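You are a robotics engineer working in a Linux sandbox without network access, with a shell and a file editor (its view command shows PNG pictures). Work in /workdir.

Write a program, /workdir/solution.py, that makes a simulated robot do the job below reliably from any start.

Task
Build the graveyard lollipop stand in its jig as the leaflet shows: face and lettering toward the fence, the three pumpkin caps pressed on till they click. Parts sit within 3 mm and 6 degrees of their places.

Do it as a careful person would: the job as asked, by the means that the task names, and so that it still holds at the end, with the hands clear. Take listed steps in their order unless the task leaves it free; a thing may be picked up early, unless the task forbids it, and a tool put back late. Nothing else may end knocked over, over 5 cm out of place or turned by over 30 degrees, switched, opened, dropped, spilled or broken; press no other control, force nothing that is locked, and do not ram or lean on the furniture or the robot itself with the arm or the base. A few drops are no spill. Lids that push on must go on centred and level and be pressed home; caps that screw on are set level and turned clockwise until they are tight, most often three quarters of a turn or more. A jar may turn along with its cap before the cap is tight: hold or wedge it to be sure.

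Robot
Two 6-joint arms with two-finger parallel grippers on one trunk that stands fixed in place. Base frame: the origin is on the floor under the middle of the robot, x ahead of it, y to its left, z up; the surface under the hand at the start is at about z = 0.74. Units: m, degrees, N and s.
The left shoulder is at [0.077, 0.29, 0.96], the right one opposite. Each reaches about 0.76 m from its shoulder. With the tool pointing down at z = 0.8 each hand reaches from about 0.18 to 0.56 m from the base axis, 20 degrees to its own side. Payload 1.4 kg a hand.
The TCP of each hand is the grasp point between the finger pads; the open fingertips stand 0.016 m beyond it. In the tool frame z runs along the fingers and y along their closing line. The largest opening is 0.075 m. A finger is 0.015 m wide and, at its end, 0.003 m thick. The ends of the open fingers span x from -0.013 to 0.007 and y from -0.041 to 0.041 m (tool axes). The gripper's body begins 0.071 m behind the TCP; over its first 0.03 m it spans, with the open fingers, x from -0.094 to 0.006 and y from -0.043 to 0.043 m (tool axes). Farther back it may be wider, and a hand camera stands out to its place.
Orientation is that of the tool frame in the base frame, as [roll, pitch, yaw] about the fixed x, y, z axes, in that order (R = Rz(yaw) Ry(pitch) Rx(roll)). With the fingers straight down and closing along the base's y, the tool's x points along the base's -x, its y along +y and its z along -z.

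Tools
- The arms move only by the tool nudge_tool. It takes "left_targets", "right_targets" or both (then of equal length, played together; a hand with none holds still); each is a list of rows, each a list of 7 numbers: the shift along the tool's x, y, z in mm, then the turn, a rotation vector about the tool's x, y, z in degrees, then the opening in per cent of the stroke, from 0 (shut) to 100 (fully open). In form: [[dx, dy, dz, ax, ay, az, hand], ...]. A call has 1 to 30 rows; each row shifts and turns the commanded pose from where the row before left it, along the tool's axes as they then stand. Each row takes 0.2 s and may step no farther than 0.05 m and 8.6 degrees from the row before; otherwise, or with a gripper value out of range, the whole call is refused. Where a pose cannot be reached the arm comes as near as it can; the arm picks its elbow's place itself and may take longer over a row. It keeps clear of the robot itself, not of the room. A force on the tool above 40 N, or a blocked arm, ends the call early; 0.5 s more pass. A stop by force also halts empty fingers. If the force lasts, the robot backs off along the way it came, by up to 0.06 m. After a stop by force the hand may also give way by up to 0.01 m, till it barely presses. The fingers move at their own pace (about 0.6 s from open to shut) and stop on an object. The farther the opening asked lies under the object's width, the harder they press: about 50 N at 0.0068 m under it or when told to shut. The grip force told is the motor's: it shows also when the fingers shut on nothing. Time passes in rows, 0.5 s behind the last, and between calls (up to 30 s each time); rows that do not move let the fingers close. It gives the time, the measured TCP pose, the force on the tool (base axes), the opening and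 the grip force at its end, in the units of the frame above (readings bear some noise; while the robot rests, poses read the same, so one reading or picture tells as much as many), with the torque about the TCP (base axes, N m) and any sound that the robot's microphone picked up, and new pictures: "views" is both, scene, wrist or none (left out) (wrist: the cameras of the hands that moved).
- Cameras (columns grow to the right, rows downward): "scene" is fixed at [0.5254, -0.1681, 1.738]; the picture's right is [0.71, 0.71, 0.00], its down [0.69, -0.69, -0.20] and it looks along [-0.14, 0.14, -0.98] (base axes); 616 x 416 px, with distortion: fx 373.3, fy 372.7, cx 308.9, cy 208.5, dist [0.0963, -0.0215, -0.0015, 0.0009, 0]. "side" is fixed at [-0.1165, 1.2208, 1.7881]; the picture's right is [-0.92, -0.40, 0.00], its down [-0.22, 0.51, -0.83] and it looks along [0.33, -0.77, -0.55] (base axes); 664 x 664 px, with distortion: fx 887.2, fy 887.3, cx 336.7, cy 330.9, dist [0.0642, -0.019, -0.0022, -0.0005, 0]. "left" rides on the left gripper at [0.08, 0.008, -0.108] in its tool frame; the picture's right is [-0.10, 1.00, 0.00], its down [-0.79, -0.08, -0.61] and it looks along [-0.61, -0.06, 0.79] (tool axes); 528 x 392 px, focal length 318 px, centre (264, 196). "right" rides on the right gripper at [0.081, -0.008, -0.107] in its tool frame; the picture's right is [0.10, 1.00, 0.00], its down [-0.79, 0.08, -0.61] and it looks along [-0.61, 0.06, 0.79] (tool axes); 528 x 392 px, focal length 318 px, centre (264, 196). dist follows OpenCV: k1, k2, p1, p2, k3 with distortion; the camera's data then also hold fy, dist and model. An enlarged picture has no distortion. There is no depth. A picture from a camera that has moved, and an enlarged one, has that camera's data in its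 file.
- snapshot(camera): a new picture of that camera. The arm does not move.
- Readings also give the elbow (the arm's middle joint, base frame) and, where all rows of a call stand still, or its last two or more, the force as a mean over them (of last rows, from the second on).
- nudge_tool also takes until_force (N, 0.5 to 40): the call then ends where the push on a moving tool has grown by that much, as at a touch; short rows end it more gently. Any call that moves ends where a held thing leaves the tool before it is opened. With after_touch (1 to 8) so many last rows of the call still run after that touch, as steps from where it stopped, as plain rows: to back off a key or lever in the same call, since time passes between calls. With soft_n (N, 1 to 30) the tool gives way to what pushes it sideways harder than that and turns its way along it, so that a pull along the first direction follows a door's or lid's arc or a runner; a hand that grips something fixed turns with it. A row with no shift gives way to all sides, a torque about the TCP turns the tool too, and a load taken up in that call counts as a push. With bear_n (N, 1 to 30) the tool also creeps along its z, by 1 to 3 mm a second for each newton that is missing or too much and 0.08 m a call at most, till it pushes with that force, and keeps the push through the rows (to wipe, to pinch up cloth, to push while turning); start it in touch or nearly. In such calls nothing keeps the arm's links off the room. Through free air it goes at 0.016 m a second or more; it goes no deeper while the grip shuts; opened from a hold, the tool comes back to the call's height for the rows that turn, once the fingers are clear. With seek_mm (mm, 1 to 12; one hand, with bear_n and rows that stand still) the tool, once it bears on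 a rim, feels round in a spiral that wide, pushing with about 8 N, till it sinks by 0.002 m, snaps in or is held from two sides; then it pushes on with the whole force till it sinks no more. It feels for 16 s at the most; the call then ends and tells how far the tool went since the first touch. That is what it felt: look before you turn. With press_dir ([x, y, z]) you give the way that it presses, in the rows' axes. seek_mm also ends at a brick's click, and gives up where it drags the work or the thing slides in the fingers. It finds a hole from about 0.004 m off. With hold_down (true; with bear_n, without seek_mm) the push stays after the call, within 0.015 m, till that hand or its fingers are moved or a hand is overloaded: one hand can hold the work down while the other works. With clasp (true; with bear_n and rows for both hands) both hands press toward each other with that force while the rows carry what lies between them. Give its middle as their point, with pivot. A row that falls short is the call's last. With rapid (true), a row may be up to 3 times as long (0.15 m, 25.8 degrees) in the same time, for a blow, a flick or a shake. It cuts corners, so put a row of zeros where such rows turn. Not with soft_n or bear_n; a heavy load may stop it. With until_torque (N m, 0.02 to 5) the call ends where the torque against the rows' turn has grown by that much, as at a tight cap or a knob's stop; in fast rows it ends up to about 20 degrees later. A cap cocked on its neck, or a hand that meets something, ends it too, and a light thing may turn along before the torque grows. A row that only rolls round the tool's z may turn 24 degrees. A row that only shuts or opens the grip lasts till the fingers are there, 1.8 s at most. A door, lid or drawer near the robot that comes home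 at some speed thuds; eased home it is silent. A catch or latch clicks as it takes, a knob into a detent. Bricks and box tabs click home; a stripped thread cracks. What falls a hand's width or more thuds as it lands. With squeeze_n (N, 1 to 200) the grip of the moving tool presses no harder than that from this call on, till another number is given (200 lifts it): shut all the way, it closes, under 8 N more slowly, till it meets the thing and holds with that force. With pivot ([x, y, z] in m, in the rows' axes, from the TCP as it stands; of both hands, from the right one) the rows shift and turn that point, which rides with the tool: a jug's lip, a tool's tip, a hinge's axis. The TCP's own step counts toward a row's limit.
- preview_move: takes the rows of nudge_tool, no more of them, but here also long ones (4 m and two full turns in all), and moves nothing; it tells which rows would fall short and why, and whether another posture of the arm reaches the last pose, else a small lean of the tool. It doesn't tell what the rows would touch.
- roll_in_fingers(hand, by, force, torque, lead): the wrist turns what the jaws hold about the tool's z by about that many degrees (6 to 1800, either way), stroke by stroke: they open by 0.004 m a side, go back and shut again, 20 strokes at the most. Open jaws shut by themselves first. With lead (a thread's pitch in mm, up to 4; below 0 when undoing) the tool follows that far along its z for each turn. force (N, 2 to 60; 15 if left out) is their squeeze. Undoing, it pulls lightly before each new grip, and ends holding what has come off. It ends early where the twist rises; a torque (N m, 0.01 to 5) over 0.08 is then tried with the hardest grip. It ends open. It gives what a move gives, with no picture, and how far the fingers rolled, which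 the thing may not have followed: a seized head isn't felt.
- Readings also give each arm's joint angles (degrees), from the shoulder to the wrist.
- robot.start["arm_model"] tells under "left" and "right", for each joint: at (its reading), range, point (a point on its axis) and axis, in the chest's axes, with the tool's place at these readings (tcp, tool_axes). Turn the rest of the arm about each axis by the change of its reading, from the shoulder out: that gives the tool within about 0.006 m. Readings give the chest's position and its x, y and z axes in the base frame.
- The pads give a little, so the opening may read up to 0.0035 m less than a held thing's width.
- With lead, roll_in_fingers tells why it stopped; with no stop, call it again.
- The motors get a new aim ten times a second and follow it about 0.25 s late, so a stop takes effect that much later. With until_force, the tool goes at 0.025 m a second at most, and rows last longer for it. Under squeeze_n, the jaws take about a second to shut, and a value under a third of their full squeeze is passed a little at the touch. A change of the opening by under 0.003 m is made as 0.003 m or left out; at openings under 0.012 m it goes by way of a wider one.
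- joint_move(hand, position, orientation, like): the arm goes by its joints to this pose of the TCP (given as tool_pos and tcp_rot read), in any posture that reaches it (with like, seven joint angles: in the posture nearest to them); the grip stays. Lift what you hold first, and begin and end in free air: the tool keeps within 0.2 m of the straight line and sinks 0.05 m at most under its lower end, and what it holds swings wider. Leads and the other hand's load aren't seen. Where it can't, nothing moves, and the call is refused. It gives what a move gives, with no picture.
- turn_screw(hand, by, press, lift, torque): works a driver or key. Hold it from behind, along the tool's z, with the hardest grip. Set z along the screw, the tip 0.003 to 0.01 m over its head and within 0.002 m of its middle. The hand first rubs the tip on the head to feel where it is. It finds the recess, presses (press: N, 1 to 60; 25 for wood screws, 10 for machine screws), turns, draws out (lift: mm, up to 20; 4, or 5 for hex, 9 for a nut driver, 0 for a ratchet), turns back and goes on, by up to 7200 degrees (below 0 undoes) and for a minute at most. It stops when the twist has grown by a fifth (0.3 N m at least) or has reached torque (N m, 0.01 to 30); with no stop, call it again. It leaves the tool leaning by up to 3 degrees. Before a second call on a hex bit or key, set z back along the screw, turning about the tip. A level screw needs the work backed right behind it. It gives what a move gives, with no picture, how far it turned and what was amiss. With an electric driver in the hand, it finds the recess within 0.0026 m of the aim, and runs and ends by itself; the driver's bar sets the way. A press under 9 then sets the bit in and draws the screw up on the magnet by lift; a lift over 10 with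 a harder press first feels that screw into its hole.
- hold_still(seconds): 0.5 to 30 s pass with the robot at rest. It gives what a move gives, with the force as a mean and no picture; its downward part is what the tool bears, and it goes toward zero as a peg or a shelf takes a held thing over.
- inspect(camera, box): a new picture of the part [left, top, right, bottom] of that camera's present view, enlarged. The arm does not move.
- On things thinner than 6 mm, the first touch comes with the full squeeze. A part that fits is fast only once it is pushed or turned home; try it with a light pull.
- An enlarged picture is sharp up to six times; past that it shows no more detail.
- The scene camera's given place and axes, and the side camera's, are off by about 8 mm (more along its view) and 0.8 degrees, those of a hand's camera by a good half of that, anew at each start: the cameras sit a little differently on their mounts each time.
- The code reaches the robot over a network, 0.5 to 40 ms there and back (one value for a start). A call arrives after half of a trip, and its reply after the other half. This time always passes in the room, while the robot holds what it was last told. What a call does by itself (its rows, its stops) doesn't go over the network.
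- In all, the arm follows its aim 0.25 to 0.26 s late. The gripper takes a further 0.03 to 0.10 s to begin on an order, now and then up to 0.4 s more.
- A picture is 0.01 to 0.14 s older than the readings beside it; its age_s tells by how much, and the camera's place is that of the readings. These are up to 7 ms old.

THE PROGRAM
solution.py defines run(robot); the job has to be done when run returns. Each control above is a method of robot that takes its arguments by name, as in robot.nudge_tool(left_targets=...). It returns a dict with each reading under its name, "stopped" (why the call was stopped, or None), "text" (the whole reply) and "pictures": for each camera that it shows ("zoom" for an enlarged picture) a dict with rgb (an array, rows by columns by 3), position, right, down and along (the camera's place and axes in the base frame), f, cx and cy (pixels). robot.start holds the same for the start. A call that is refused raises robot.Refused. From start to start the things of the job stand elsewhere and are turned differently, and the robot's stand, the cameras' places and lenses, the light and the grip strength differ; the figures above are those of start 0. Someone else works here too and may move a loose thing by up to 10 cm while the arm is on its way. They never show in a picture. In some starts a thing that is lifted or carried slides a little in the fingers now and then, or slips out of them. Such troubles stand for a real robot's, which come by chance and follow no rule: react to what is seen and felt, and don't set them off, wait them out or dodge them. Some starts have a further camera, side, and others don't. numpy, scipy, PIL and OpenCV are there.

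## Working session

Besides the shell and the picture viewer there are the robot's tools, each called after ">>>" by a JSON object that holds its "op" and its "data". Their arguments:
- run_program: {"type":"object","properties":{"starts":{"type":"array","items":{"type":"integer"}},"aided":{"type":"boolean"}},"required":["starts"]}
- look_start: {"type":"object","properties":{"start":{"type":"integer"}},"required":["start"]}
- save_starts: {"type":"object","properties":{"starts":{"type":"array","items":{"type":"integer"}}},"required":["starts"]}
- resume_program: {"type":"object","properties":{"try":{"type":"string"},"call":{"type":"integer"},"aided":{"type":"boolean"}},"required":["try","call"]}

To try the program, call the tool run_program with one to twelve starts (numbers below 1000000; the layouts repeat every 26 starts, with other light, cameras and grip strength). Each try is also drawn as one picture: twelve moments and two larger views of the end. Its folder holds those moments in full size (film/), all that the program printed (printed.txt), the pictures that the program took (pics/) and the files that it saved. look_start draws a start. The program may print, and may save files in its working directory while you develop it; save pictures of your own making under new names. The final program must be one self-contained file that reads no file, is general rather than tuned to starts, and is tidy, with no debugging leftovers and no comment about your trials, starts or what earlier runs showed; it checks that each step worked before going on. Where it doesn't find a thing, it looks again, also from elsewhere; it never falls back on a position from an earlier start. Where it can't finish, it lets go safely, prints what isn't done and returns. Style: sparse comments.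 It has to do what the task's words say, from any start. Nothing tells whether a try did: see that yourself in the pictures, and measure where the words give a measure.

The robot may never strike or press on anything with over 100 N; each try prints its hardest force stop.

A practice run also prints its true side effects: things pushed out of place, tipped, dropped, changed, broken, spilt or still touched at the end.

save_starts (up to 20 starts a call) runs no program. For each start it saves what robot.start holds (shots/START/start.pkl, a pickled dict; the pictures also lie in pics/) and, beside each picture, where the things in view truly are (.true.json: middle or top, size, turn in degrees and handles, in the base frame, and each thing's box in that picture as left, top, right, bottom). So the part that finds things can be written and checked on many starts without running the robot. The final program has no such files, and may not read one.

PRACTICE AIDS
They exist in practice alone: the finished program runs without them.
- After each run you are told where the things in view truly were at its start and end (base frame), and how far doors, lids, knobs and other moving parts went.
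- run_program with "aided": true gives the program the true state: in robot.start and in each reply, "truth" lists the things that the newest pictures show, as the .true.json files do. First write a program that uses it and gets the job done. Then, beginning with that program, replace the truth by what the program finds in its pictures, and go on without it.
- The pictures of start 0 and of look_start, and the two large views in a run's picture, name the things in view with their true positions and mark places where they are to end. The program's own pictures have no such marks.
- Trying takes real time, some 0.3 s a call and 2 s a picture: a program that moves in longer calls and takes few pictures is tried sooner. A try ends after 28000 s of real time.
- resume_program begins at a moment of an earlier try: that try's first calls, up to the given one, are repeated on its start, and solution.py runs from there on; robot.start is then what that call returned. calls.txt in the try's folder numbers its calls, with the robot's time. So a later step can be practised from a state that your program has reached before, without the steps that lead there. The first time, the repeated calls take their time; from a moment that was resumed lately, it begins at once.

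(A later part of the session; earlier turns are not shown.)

View /tmp/m0.png

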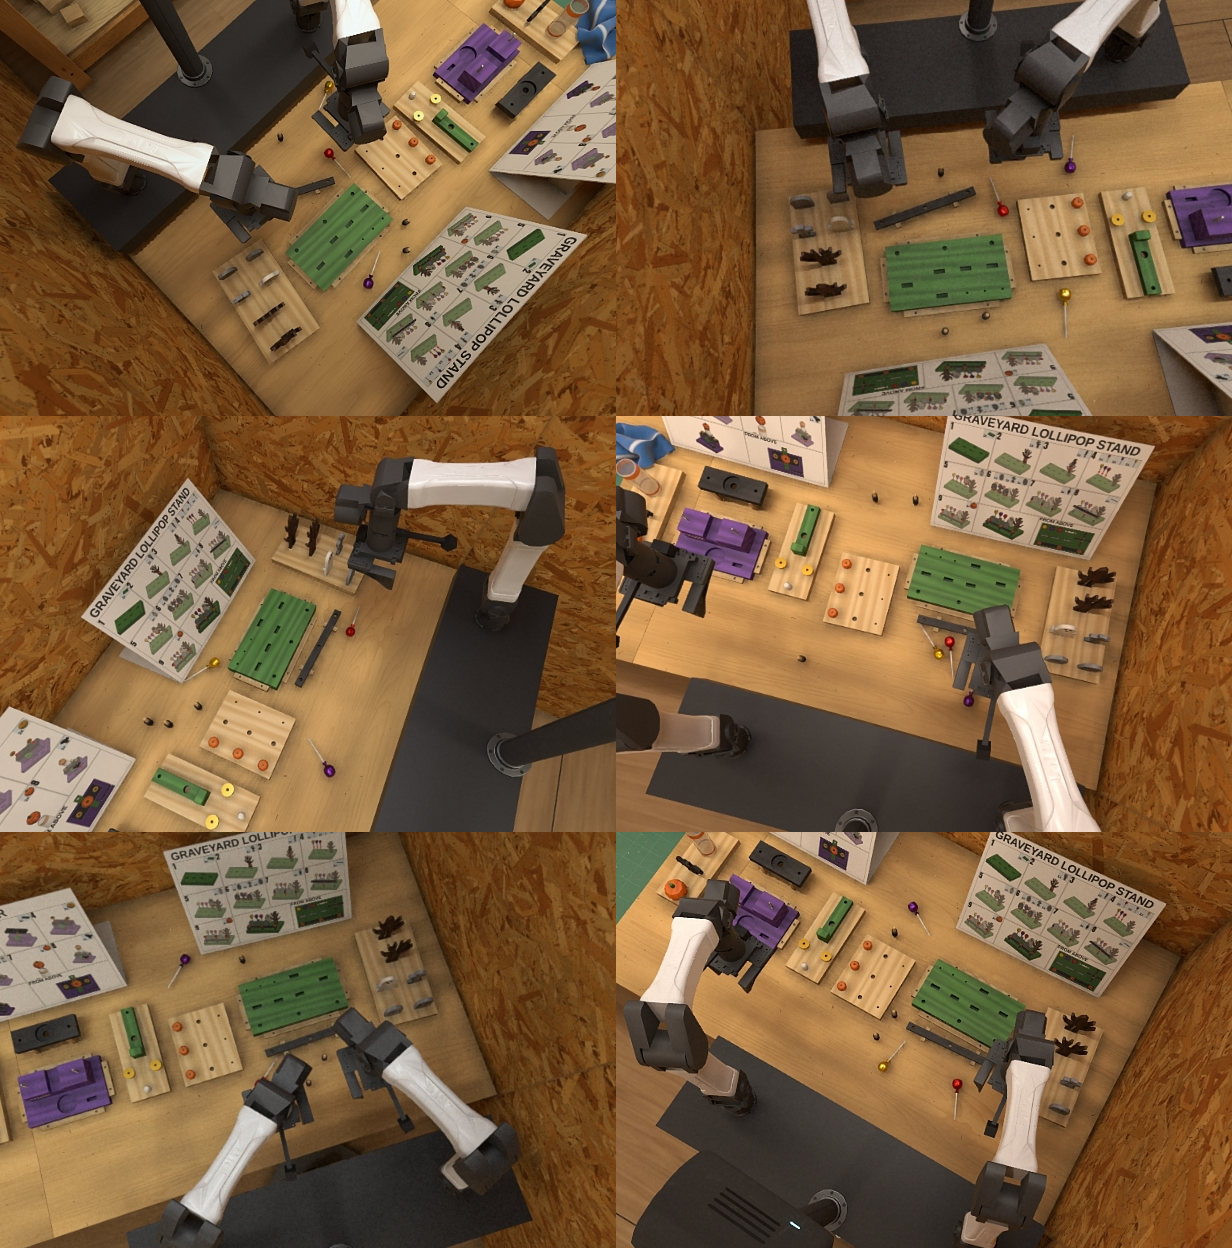

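View /tmp/m1.png

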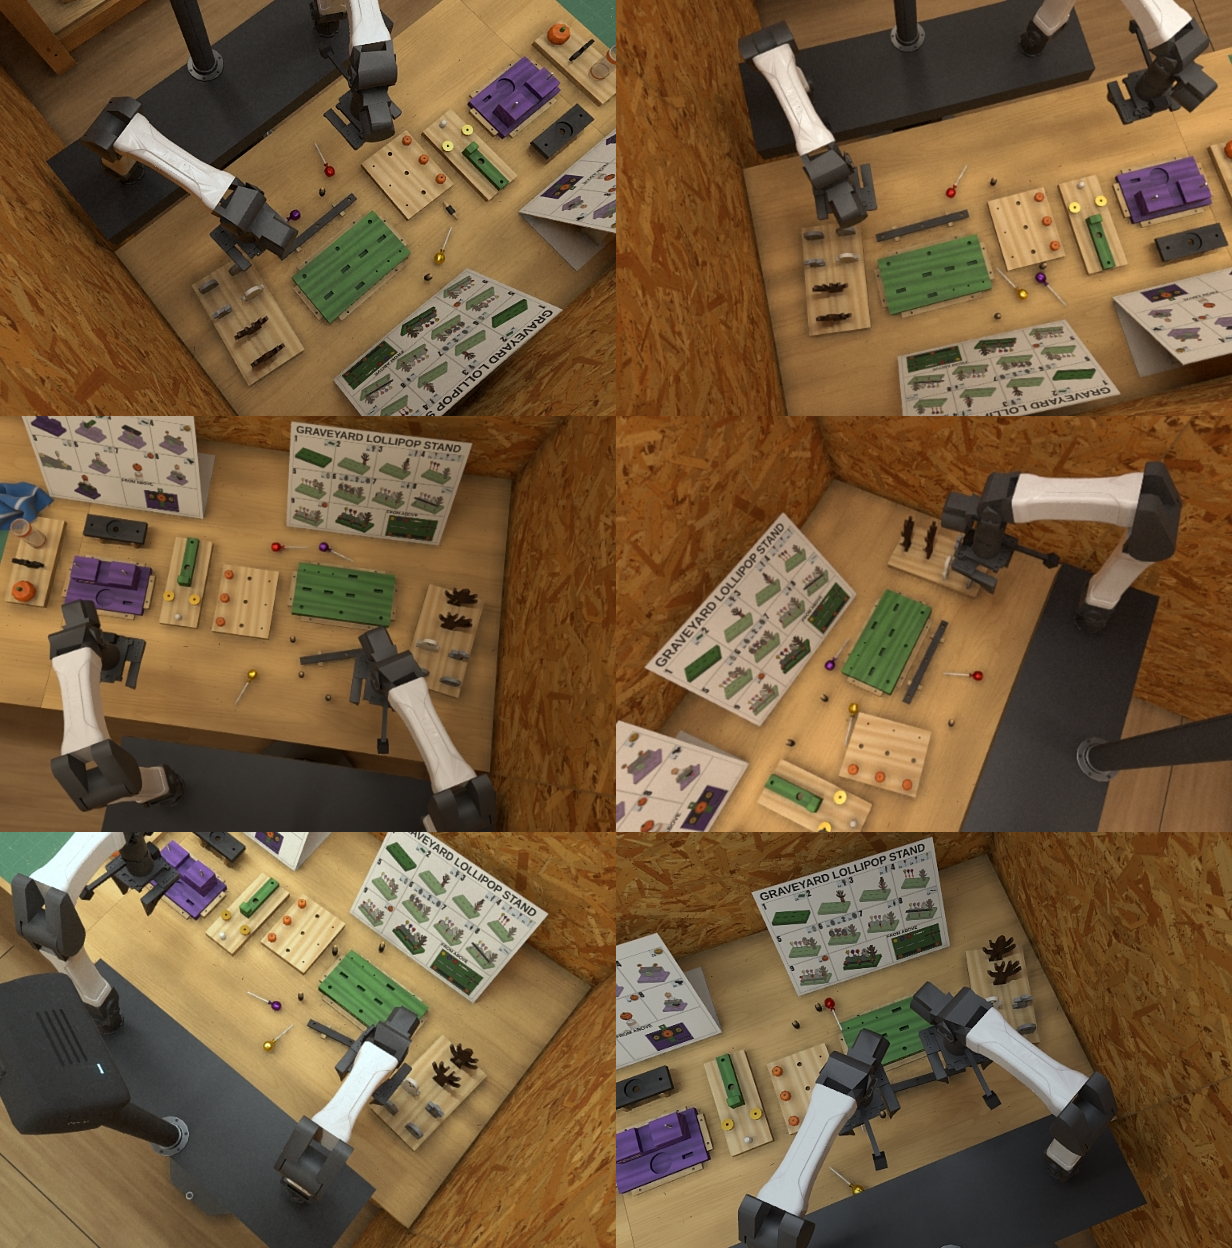

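```bash
cd /workdir; python3 - <<'E'
import cv2, numpy as np, pickle, json, glob
for s in range(16):
    T={}
    for f in glob.glob(f'shots/{s}/pics/*.true.json'):
        for t in json.load(open(f))['things']:
            T[(t['name'],tuple(t['centre']))]=t
    print(s, len(T), '; '.join('%s %.2f %.2f %d'%(k[0].replace(' ball lollipop','').replace(' gravestone','').replace(' tree half','').replace('fence ','').replace('pumpkin ','').replace('plywood ',''),t['centre'][0],t['centre'][1],t['yaw']) for k,t in sorted(T.items())), '| z', sorted(set(t['foot_top_z'][0] for t in T.values())))
    if s==0: S0={k[0]:t['size'] for k,t in T.items()}
    for k,t in T.items():
        if S0.get(k[0])!=t['size']: print('  diff',k,t['size'])
E
```

```text
0 16 cross 0.44 -0.32 -101; post 0.20 0.05 -145; post 0.60 0.11 70; post 0.65 0.06 169; rail 0.33 -0.04 -118; forked 0.58 -0.30 -101; pegged 0.51 -0.29 -101; ghost 0.45 -0.24 -101; pointed 0.38 -0.22 -101; cap 0.40 0.29 -95; cap 0.47 0.29 -95; cap 0.53 0.28 -95; purple 0.62 -0.04 20; red 0.36 0.11 -96; round 0.37 -0.30 -101; yellow 0.20 0.22 -161 | z [0.726, 0.74, 0.745, 0.746, 0.752, 0.76]
1 16 cross 0.38 -0.43 -87; post 0.27 -0.12 -66; post 0.60 -0.07 -179; post 0.62 -0.16 122; rail 0.35 -0.17 -76; forked 0.52 -0.39 -87; pegged 0.45 -0.39 -87; ghost 0.38 -0.35 -87; pointed 0.31 -0.36 -87; cap 0.38 0.17 -90; cap 0.44 0.17 -90; cap 0.51 0.17 -90; purple 0.25 0.19 70; red 0.34 0.00 98; round 0.31 -0.44 -87; yellow 0.61 0.10 -101 | z [0.726, 0.74, 0.745, 0.746, 0.752, 0.76]
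2 16 cross 0.49 -0.42 -93; post 0.64 0.16 -25; post 0.68 0.23 67; post 0.73 0.24 159; rail 0.43 -0.11 -94; forked 0.63 -0.38 -93; pegged 0.56 -0.38 -93; ghost 0.50 -0.34 -93; pointed 0.43 -0.33 -93; cap 0.43 0.22 -90; cap 0.49 0.22 -90; cap 0.56 0.22 -90; purple 0.32 0.15 -125; red 0.37 -0.22 -178; round 0.42 -0.41 -93; yellow 0.68 0.07 -36 | z [0.726, 0.74, 0.745, 0.746, 0.752, 0.76]
3 16 cross 0.49 -0.42 -88; post 0.26 0.25 -112; post 0.71 0.19 66; post 0.73 0.09 -108; rail 0.44 -0.12 -89; forked 0.63 -0.38 -88; pegged 0.56 -0.38 -88; ghost 0.49 -0.34 -88; pointed 0.42 -0.34 -88; cap 0.39 0.21 -88; cap 0.46 0.21 -88; cap 0.52 0.21 -88; purple 0.31 -0.17 -94; red 0.36 -0.10 108; round 0.42 -0.42 -88; yellow 0.39 -0.04 -42 | z [0.726, 0.74, 0.745, 0.746, 0.752, 0.76]
4 16 cross 0.55 -0.40 -93; post 0.37 -0.06 -16; post 0.42 -0.11 100; post 0.74 0.01 -140; rail 0.48 -0.09 -88; forked 0.68 -0.37 -93; pegged 0.62 -0.36 -93; ghost 0.55 -0.32 -93; pointed 0.48 -0.32 -93; cap 0.48 0.22 -90; cap 0.54 0.22 -90; cap 0.61 0.22 -90; purple 0.76 0.19 40; red 0.43 0.04 -146; round 0.47 -0.40 -93; yellow 0.33 0.05 67 | z [0.724, 0.726, 0.74, 0.745, 0.746, 0.752, 0.76]
5 16 cross 0.49 -0.35 -84; post 0.36 0.13 43; post 0.43 0.12 118; post 0.63 0.23 -83; rail 0.43 -0.05 -86; forked 0.62 -0.29 -84; pegged 0.56 -0.30 -84; ghost 0.48 -0.27 -84; pointed 0.41 -0.28 -84; cap 0.43 0.27 -90; cap 0.49 0.27 -90; cap 0.56 0.27 -90; purple 0.70 0.20 148; red 0.32 -0.13 114; round 0.42 -0.36 -84; yellow 0.34 0.07 -101 | z [0.726, 0.74, 0.745, 0.746, 0.752, 0.76]
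6 16 cross 0.45 -0.34 -98; post 0.37 0.03 149; post 0.61 0.25 84; post 0.69 0.09 119; rail 0.42 -0.04 -90; forked 0.59 -0.32 -98; pegged 0.52 -0.31 -98; ghost 0.46 -0.26 -98; pointed 0.39 -0.25 -98; cap 0.40 0.28 -92; cap 0.47 0.28 -92; cap 0.53 0.28 -92; purple 0.36 -0.10 167; red 0.30 0.09 72; round 0.38 -0.33 -98; yellow 0.66 0.18 23 | z [0.726, 0.738, 0.74, 0.745, 0.746, 0.752, 0.76]
7 16 cross 0.46 -0.36 -97; post 0.36 0.12 20; post 0.60 0.18 179; post 0.69 0.04 138; rail 0.42 -0.08 -89; forked 0.60 -0.34 -97; pegged 0.53 -0.33 -97; ghost 0.47 -0.28 -97; pointed 0.40 -0.27 -97; cap 0.43 0.22 -90; cap 0.49 0.22 -90; cap 0.56 0.22 -90; purple 0.66 0.19 -64; red 0.33 0.04 45; round 0.39 -0.35 -97; yellow 0.62 0.10 116 | z [0.726, 0.74, 0.745, 0.746, 0.752, 0.76]
8 16 cross 0.47 -0.34 -100; post 0.32 -0.03 158; post 0.37 0.04 -68; post 0.46 0.08 7; rail 0.44 -0.06 -73; forked 0.62 -0.33 -100; pegged 0.55 -0.31 -100; ghost 0.49 -0.26 -100; pointed 0.42 -0.25 -100; cap 0.48 0.27 -90; cap 0.54 0.27 -90; cap 0.61 0.27 -90; purple 0.72 -0.00 161; red 0.72 0.13 -172; round 0.41 -0.33 -100; yellow 0.32 0.18 66 | z [0.726, 0.74, 0.745, 0.746, 0.752, 0.76]
9 16 cross 0.44 -0.41 -88; post 0.26 0.05 -11; post 0.57 0.12 -174; post 0.59 0.25 -12; rail 0.39 -0.07 -91; forked 0.58 -0.37 -88; pegged 0.51 -0.37 -88; ghost 0.44 -0.33 -88; pointed 0.37 -0.33 -88; cap 0.30 0.22 -80; cap 0.37 0.23 -80; cap 0.43 0.24 -80; purple 0.61 0.00 175; red 0.28 -0.08 -73; round 0.37 -0.41 -88; yellow 0.49 0.15 12 | z [0.726, 0.74, 0.745, 0.746, 0.752, 0.76]
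10 16 cross 0.41 -0.43 -96; post 0.43 0.01 172; post 0.59 0.03 167; post 0.68 -0.07 15; rail 0.42 -0.17 -78; forked 0.55 -0.41 -96; pegged 0.48 -0.40 -96; ghost 0.41 -0.35 -96; pointed 0.34 -0.35 -96; cap 0.51 0.18 -88; cap 0.57 0.18 -88; cap 0.64 0.18 -88; purple 0.36 0.09 9; red 0.37 -0.23 144; round 0.34 -0.42 -96; yellow 0.31 -0.01 -98 | z [0.726, 0.74, 0.745, 0.746, 0.752, 0.76]
11 16 cross 0.45 -0.40 -104; post 0.32 0.02 -134; post 0.61 0.15 -122; post 0.63 0.08 56; rail 0.36 -0.09 -95; forked 0.59 -0.39 -104; pegged 0.53 -0.38 -104; ghost 0.47 -0.32 -104; pointed 0.40 -0.30 -104; cap 0.38 0.22 -90; cap 0.44 0.22 -90; cap 0.51 0.22 -90; purple 0.34 0.08 85; red 0.60 0.05 51; round 0.38 -0.38 -104; yellow 0.21 0.16 -61 | z [0.726, 0.734, 0.74, 0.745, 0.746, 0.752, 0.76]
12 16 cross 0.44 -0.33 -107; post 0.37 0.06 -165; post 0.38 0.11 175; post 0.61 0.25 77; rail 0.43 -0.04 -87; forked 0.58 -0.33 -107; pegged 0.52 -0.31 -107; ghost 0.46 -0.25 -107; pointed 0.40 -0.23 -107; cap 0.43 0.27 -90; cap 0.49 0.27 -90; cap 0.56 0.27 -90; purple 0.34 0.27 150; red 0.30 0.16 130; round 0.37 -0.31 -107; yellow 0.33 -0.05 -161 | z [0.726, 0.74, 0.745, 0.746, 0.752, 0.76]
13 16 cross 0.47 -0.40 -97; post 0.43 0.03 -167; post 0.44 0.16 84; post 0.73 0.19 -150; rail 0.47 -0.09 -90; forked 0.61 -0.37 -97; pegged 0.55 -0.36 -97; ghost 0.48 -0.32 -97; pointed 0.41 -0.31 -97; cap 0.52 0.21 -90; cap 0.59 0.21 -90; cap 0.65 0.21 -90; purple 0.72 -0.05 50; red 0.38 -0.09 -110; round 0.40 -0.39 -97; yellow 0.30 0.05 134 | z [0.726, 0.734, 0.74, 0.745, 0.746, 0.752, 0.76]
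14 16 cross 0.53 -0.40 -74; post 0.42 -0.01 166; post 0.46 0.06 -90; post 0.47 0.18 -113; rail 0.48 -0.10 -95; forked 0.65 -0.32 -74; pegged 0.59 -0.34 -74; ghost 0.51 -0.32 -74; pointed 0.44 -0.34 -74; cap 0.56 0.24 -109; cap 0.62 0.21 -109; cap 0.69 0.19 -109; purple 0.37 0.07 67; red 0.35 -0.06 87; round 0.46 -0.42 -74; yellow 0.36 0.20 68 | z [0.726, 0.739, 0.74, 0.745, 0.746, 0.752, 0.76]
15 16 cross 0.47 -0.41 -102; post 0.36 0.30 -43; post 0.36 0.26 -97; post 0.69 -0.10 -119; rail 0.43 -0.11 -91; forked 0.61 -0.40 -102; pegged 0.55 -0.38 -102; ghost 0.49 -0.33 -102; pointed 0.42 -0.32 -102; cap 0.45 0.20 -85; cap 0.51 0.21 -85; cap 0.57 0.21 -85; purple 0.72 0.14 172; red 0.39 0.08 -179; round 0.40 -0.39 -102; yellow 0.33 0.02 30 | z [0.726, 0.74, 0.745, 0.746, 0.752, 0.76]
```

```bash
cd /workdir; python3 - <<'E'
import cv2, numpy as np, pickle, json, glob
for s in range(16):
    T={}
    for f in glob.glob(f'shots/{s}/pics/*.true.json'):
        for t in json.load(open(f))['things']:
            T[(t['name'],tuple(t['centre']))]=t
    for k,t in T.items():
        if ('lolli' in k[0] and t['tilt']!=83) or ('lolli' not in k[0] and t['tilt']!=0): print(s,t)
E
cat > solution.py <<'E'
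import cv2, numpy as np
def save(n, p):
    cv2.imwrite(n, p['rgb'][:, :, ::-1])
def run(robot):
    i=0
    for y in (30,60,85):
        for x in (320,368,416,465):
            r = robot.inspect(camera='scene', box=[x-8,y-8,x+72,y+46])
            save('z_%02d.png' % i, r['pictures']['zoom']); i+=1
    r = robot.inspect(camera='scene', box=[405,95,495,150]); save('z_top.png', r['pictures']['zoom'])
    r = robot.inspect(camera='scene', box=[420,140,510,205]); save('z_r1.png', r['pictures']['zoom'])
    r = robot.inspect(camera='scene', box=[420,200,510,265]); save('z_r2.png', r['pictures']['zoom'])
E
```

```text
6 {'name': 'fence post', 'centre': [0.606, 0.25, 0.747], 'size': [0.015, 0.015, 0.056], 'yaw': 84.0, 'tilt': 90, 'foot_top_z': [0.738, 0.756], 'box': [348, 230, 360, 258]}
11 {'name': 'red ball lollipop', 'centre': [0.599, 0.047, 0.763], 'size': [0.026, 0.026, 0.103], 'yaw': 51.0, 'tilt': 104, 'foot_top_z': [0.734, 0.791], 'box': [267, 249, 283, 284]}
13 {'name': 'purple ball lollipop', 'centre': [0.718, -0.052, 0.752], 'size': [0.026, 0.026, 0.103], 'yaw': 50.0, 'tilt': 89, 'foot_top_z': [0.734, 0.769], 'box': [34, 349, 51, 375]}
14 {'name': 'fence post', 'centre': [0.467, 0.177, 0.748], 'size': [0.015, 0.015, 0.056], 'yaw': -113.0, 'tilt': 90, 'foot_top_z': [0.739, 0.756], 'box': [108, 196, 121, 229]}
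```

>>> {"op": "run_program", "data": {"starts": [3]}}

```text
start 3: the program ran to its end; ended at 0 s after 15 calls; force stops 0; side effects: none; picture: runs/004_start3/film.png
truly, at the start (base frame, m): pegged tree half middle [0.56, -0.38, 0.816], turned -88.0 degrees; forked tree half middle [0.628, -0.378, 0.817], turned -88.0 degrees; round gravestone middle [0.421, -0.423, 0.782], turned -88.0 degrees; cross gravestone middle [0.491, -0.422, 0.788], turned -88.0 degrees; pointed gravestone middle [0.419, -0.344, 0.786], turned -88.0 degrees; plywood ghost middle [0.489, -0.342, 0.796], turned -88.0 degrees; fence post middle [0.263, 0.248, 0.768], turned -112.0 degrees; fence post middle [0.733, 0.091, 0.768], turned -108.0 degrees; fence post middle [0.712, 0.194, 0.768], turned 66.0 degrees; fence rail middle [0.436, -0.118, 0.756], turned -89.0 degrees; yellow ball lollipop middle [0.389, -0.044, 0.748], turned -42.0 degrees; purple ball lollipop middle [0.308, -0.171, 0.748], turned -94.0 degrees; red ball lollipop middle [0.363, -0.102, 0.748], turned 108.0 degrees; pumpkin cap middle [0.391, 0.209, 0.771], turned -88.0 degrees; pumpkin cap middle [0.455, 0.211, 0.771], turned -88.0 degrees; pumpkin cap middle [0.52, 0.213, 0.771], turned -88.0 degrees
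truly, at the end (base frame, m): pegged tree half middle [0.56, -0.38, 0.816], turned -88.0 degrees; forked tree half middle [0.628, -0.378, 0.817], turned -88.0 degrees; round gravestone middle [0.421, -0.423, 0.782], turned -88.0 degrees; cross gravestone middle [0.491, -0.422, 0.788], turned -88.0 degrees; pointed gravestone middle [0.419, -0.344, 0.786], turned -88.0 degrees; plywood ghost middle [0.489, -0.342, 0.796], turned -88.0 degrees; fence post middle [0.263, 0.248, 0.768], turned -112.0 degrees; fence post middle [0.733, 0.091, 0.768], turned -108.0 degrees; fence post middle [0.712, 0.194, 0.768], turned 66.0 degrees; fence rail middle [0.436, -0.118, 0.756], turned -89.0 degrees; yellow ball lollipop middle [0.389, -0.044, 0.748], turned -42.0 degrees; purple ball lollipop middle [0.308, -0.171, 0.748], turned -94.0 degrees; red ball lollipop middle [0.363, -0.102, 0.748], turned 108.0 degrees; pumpkin cap middle [0.391, 0.209, 0.771], turned -88.0 degrees; pumpkin cap middle [0.455, 0.211, 0.771], turned -88.0 degrees; pumpkin cap middle [0.52, 0.213, 0.771], turned -88.0 degrees
```

```bash
cd /workdir/runs/004_start3; python3 - <<'E'
import cv2, numpy as np
L=lambda n: cv2.imread(f'z_{n}.png')
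print(L('00').shape)
cv2.imwrite('/tmp/m0.png',np.vstack([np.hstack([L('00'),L('01')]),np.hstack([L('02'),L('03')]),np.hstack([L('04'),L('05')])]))
cv2.imwrite('/tmp/m1.png',np.vstack([np.hstack([L('06'),L('07')]),np.hstack([L('08'),L('09')]),np.hstack([L('top'),L('r1')])]))
E
```

```text
(417, 616, 3)
```

View /tmp/m0.png

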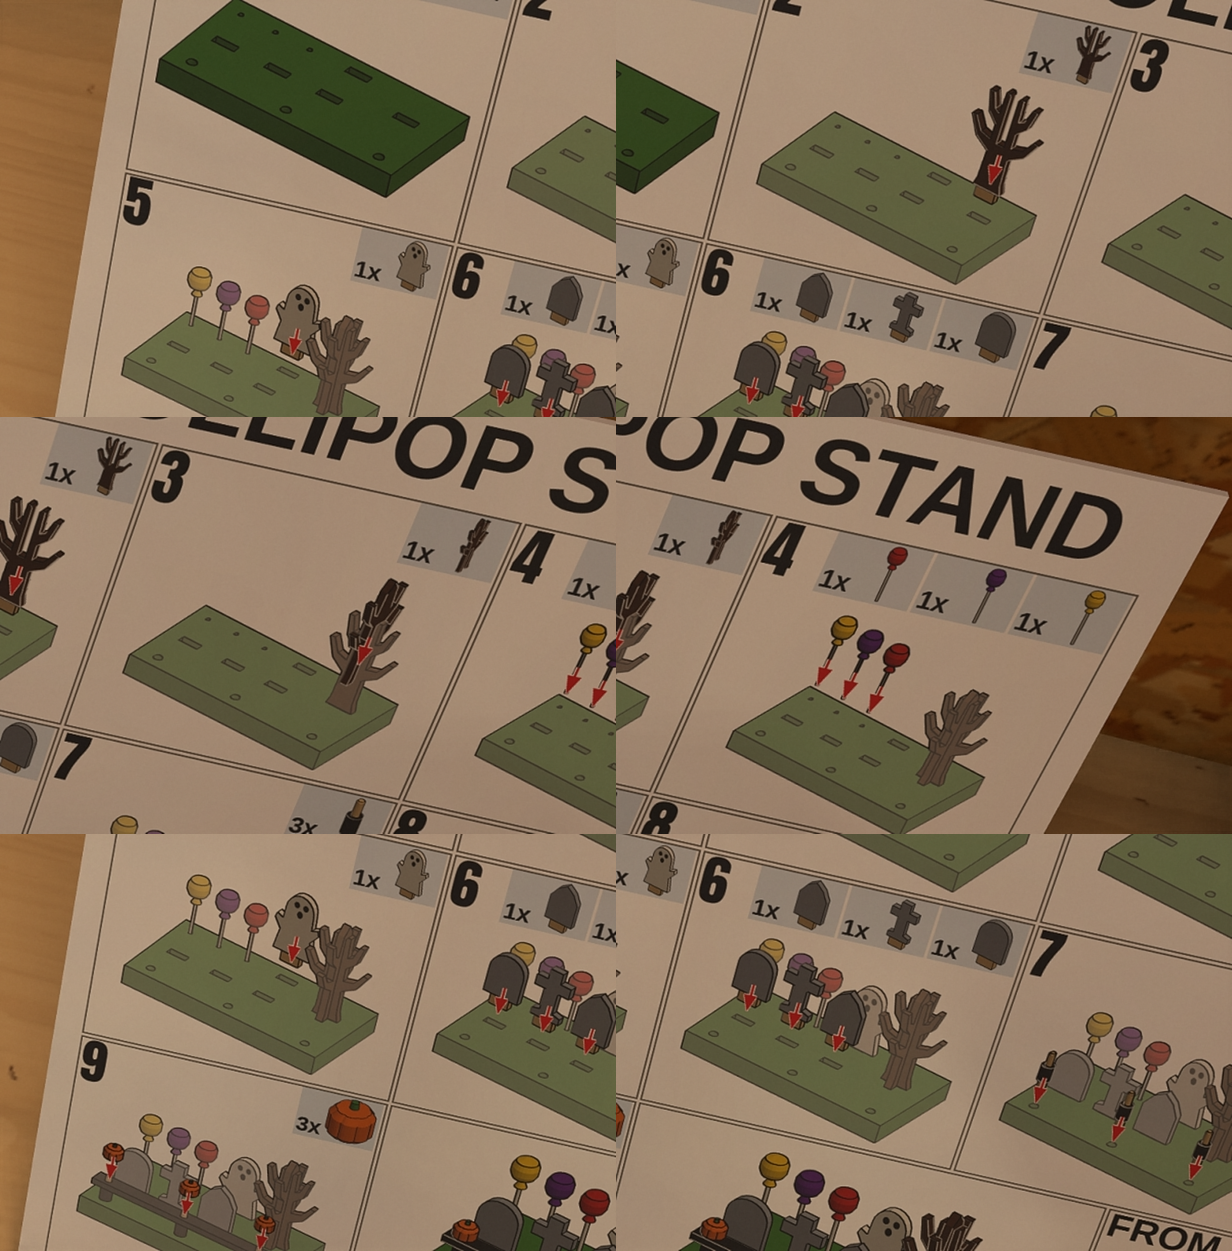

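View /tmp/m1.png

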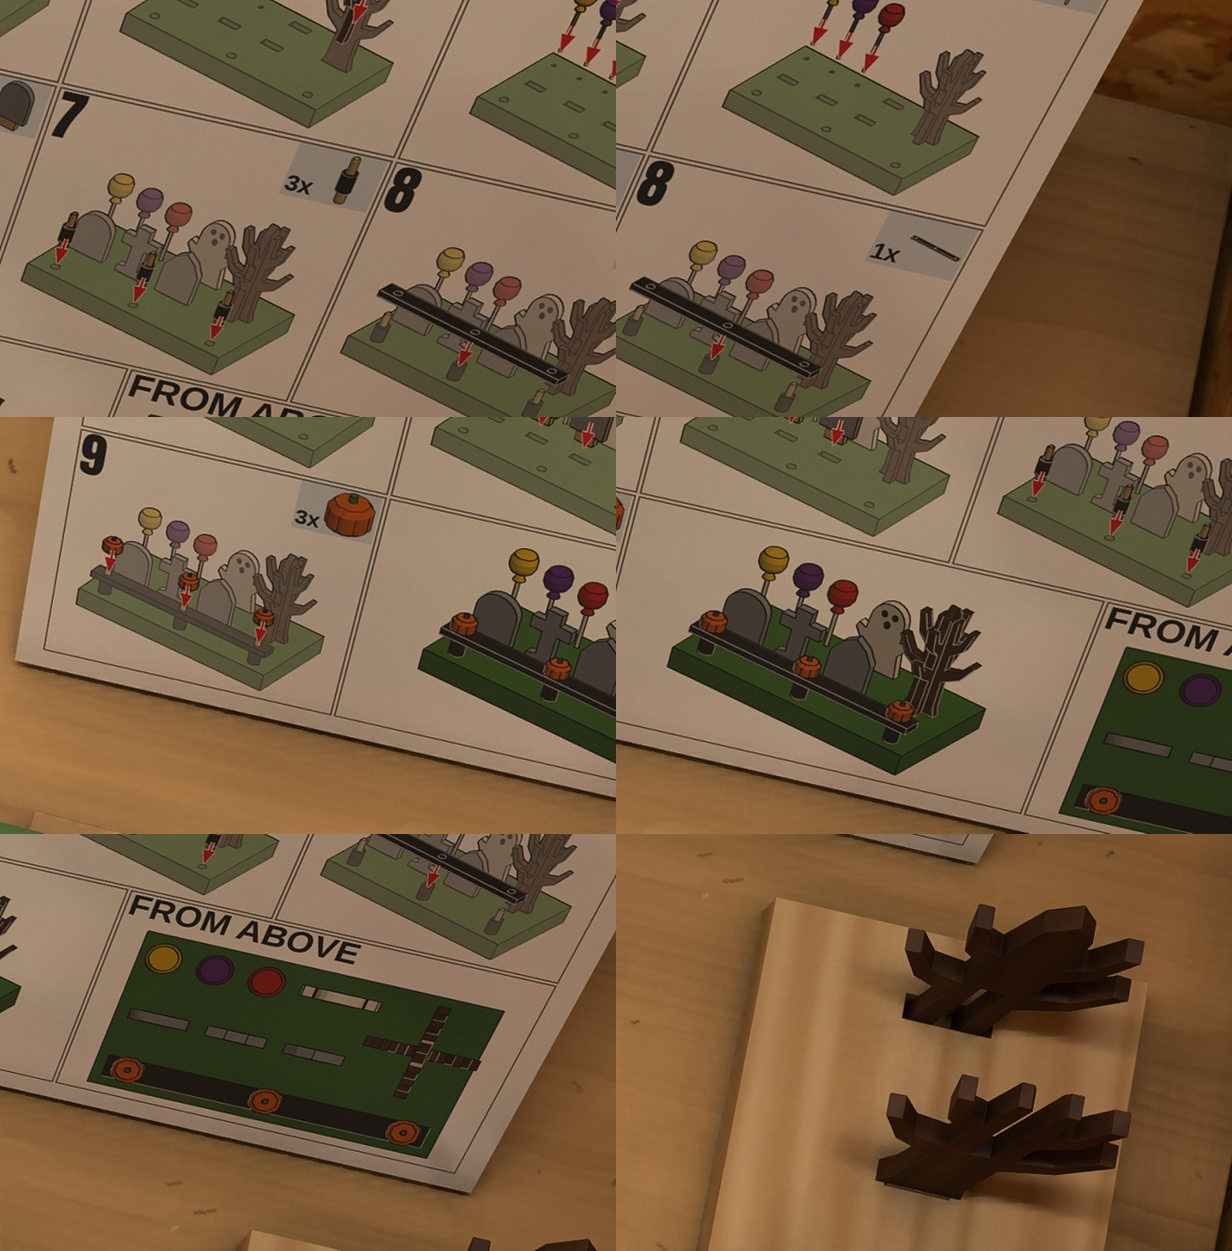

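```bash
cd /workdir
cat > solution.py <<'E'
import cv2, numpy as np, pickle
def run(robot):
    log=[]
    def go(rows, **k):
        r=robot.nudge_tool(right_targets=rows, **k)
        log.append((rows,{a:b for a,b in r.items() if a!='pictures'}))
        print(len(rows), rows[0], r['clock'], r['right_tool_pos'], r['right_tcp_rot'], r['right_joint angles'], r['right_ft_force'], r['stopped'])
        return r
    Z=[0,0,0,0,0,0,100]
    r=go([Z]); print(r['text'])
    go([Z]); go([Z]*5)
    for ax in range(3):
        for sg in (1,-1):
            for i in range(6):
                row=list(Z); row[ax]=sg*2; go([row])
    go([[-20,0,0,0,0,0,100]]*6)
    go([Z]); go([Z])
    go([[20,0,0,0,0,0,100]]*6)
    go([Z])
    for ax in range(3,6):
        for sg in (1,-1):
            for i in range(4):
                row=list(Z); row[ax]=sg*1; go([row])
    r=robot.preview_move(right_targets=[[-300,0,100,0,0,0,100]]); print(r)
    pickle.dump(log,open('log.pkl','wb'))
E
```

```text
(no output)
```

>>> {"op": "run_program", "data": {"starts": [3]}}

```text
start 3: the program ran to its end; ended at 52 s after 69 calls; force stops 0; side effects: none; picture: runs/005_start3/film.png
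truly, at the start (base frame, m): pegged tree half middle [0.56, -0.38, 0.816], turned -88.0 degrees; forked tree half middle [0.628, -0.378, 0.817], turned -88.0 degrees; round gravestone middle [0.421, -0.423, 0.782], turned -88.0 degrees; cross gravestone middle [0.491, -0.422, 0.788], turned -88.0 degrees; pointed gravestone middle [0.419, -0.344, 0.786], turned -88.0 degrees; plywood ghost middle [0.489, -0.342, 0.796], turned -88.0 degrees; fence post middle [0.263, 0.248, 0.768], turned -112.0 degrees; fence post middle [0.733, 0.091, 0.768], turned -108.0 degrees; fence post middle [0.712, 0.194, 0.768], turned 66.0 degrees; fence rail middle [0.436, -0.118, 0.756], turned -89.0 degrees; yellow ball lollipop middle [0.389, -0.044, 0.748], turned -42.0 degrees; purple ball lollipop middle [0.308, -0.171, 0.748], turned -94.0 degrees; red ball lollipop middle [0.363, -0.102, 0.748], turned 108.0 degrees; pumpkin cap middle [0.391, 0.209, 0.771], turned -88.0 degrees; pumpkin cap middle [0.455, 0.211, 0.771], turned -88.0 degrees; pumpkin cap middle [0.52, 0.213, 0.771], turned -88.0 degrees
truly, at the end (base frame, m): pegged tree half middle [0.56, -0.38, 0.816], turned -88.0 degrees; forked tree half middle [0.628, -0.378, 0.817], turned -88.0 degrees; round gravestone middle [0.421, -0.423, 0.782], turned -88.0 degrees; cross gravestone middle [0.491, -0.422, 0.788], turned -88.0 degrees; pointed gravestone middle [0.419, -0.344, 0.786], turned -88.0 degrees; plywood ghost middle [0.489, -0.342, 0.796], turned -88.0 degrees; fence post middle [0.263, 0.248, 0.768], turned -112.0 degrees; fence post middle [0.733, 0.091, 0.768], turned -108.0 degrees; fence post middle [0.712, 0.194, 0.768], turned 66.0 degrees; fence rail middle [0.436, -0.118, 0.756],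 turned -89.0 degrees; yellow ball lollipop middle [0.389, -0.044, 0.748], turned -42.0 degrees; purple ball lollipop middle [0.308, -0.171, 0.748], turned -94.0 degrees; red ball lollipop middle [0.363, -0.102, 0.748], turned 108.0 degrees; pumpkin cap middle [0.391, 0.209, 0.771], turned -88.0 degrees; pumpkin cap middle [0.455, 0.211, 0.771], turned -88.0 degrees; pumpkin cap middle [0.52, 0.213, 0.771], turned -88.0 degrees
0.9908] [-179.8, -2.9, 179.9] [24.7, 8.0, 0.0, 94.1, 80.7, 89.0, 24.9] [-1.1, -0.6, -0.1] None
1 [0, 0, 0, 0, 1, 0, 100] 43.3 [0.2845, -0.173, 0.9916] [-179.8, -3.9, 179.8] [24.5, 8.7, 0.0, 93.4, 81.6, 88.5, 24.6] [-0.8, 0.4, 0.6] None
1 [0, 0, 0, 0, -1, 0, 100] 44.0 [0.2854, -0.1716, 0.9912] [-179.9, -3.5, 180.0] [24.7, 8.6, 0.0, 93.4, 81.2, 88.6, 24.6] [-1.3, -1.2, -0.2] None
1 [0, 0, 0, 0, -1, 0, 100] 44.8 [0.2858, -0.1721, 0.9908] [179.7, -2.6, -180.0] [24.6, 7.8, 0.0, 94.3, 80.2, 88.7, 24.6] [1.8, 0.4, 1.1] None
1 [0, 0, 0, 0, -1, 0, 100] 45.5 [0.2864, -0.1728, 0.9915] [179.8, -1.7, 180.0] [24.7, 7.1, 0.0, 94.7, 79.6, 89.1, 24.7] [0.3, -0.2, -0.1] None
1 [0, 0, 0, 0, -1, 0, 100] 46.2 [0.2866, -0.1732, 0.9914] [179.8, -0.7, 179.9] [24.8, 6.3, 0.0, 95.4, 78.8, 89.5, 24.9] [1.9, 1.7, 1.2] None
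1 [0, 0, 0, 0, 0, 1, 100] 46.9 [0.2854, -0.1734, 0.9911] [180.0, -0.4, 178.7] [24.9, 5.8, 0.0, 96.1, 78.5, 89.8, 26.2] [-1.9, -1.5, -1.0] None
1 [0, 0, 0, 0, 0, 1, 100] 47.6 [0.2856, -0.1731, 0.991] [-179.9, -0.4, 178.0] [24.9, 5.8, 0.0, 96.1, 78.5, 89.9, 26.9] [-0.6, -0.3, 0.0] None
1 [0, 0, 0, 0, 0, 1, 100] 48.4 [0.2856, -0.1721, 0.9915] [-179.9, -0.4, 177.2] [24.9, 5.8, 0.0, 95.9, 78.6, 89.9, 27.8] [0.2, -1.1, -0.6] None
1 [0, 0, 0, 0, 0, 1, 100] 49.1 [0.286, -0.1718, 0.9915] [-179.9, -0.3, 176.0] [24.8, 5.8, 0.0, 95.9, 78.6, 89.9, 28.8] [-0.5, 0.8, -0.4] None
1 [0, 0, 0, 0, 0, -1, 100] 49.8 [0.2857, -0.1716, 0.9915] [-179.9, -0.4, 176.5] [24.9, 5.8, 0.0, 95.9, 78.6, 89.9, 28.4] [-0.8, 0.0, 0.7] None
1 [0, 0, 0, 0, 0, -1, 100] 50.5 [0.2859, -0.1723, 0.9912] [180.0, -0.3, 177.8] [24.9, 5.8, 0.0, 95.9, 78.5, 89.9, 27.1] [-0.3, -0.4, 1.4] None
1 [0, 0, 0, 0, 0, -1, 100] 51.2 [0.2857, -0.1729, 0.9912] [-180.0, -0.3, 178.6] [25.0, 5.8, 0.0, 96.0, 78.5, 89.9, 26.4] [-1.0, -0.5, -0.1] None
1 [0, 0, 0, 0, 0, -1, 100] 52.0 [0.2852, -0.1726, 0.9912] [-180.0, -0.3, 179.7] [25.2, 5.8, 0.0, 95.9, 78.5, 89.9, 25.6] [-0.5, 0.0, -0.7] None
{'stopped': None, 'text': 'right hand would fall short: row 1 (row 1: joint 4 at its end (1 is at the shoulder); short by 0.11 m and 0.0 degrees; no clear posture reaches the last pose from here; it does with the tool turned by [21.0, -21.0, 0.0] degrees about the base axes)', 'right hand would fall short': 'row 1 (row 1: joint 4 at its end (1 is at the shoulder); short by 0.11 m and 0.0 degrees; no clear posture reaches the last pose from here; it does with the tool turned by [21.0, -21.0, 0.0] degrees about the base axes)', 'pictures': {}}
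```

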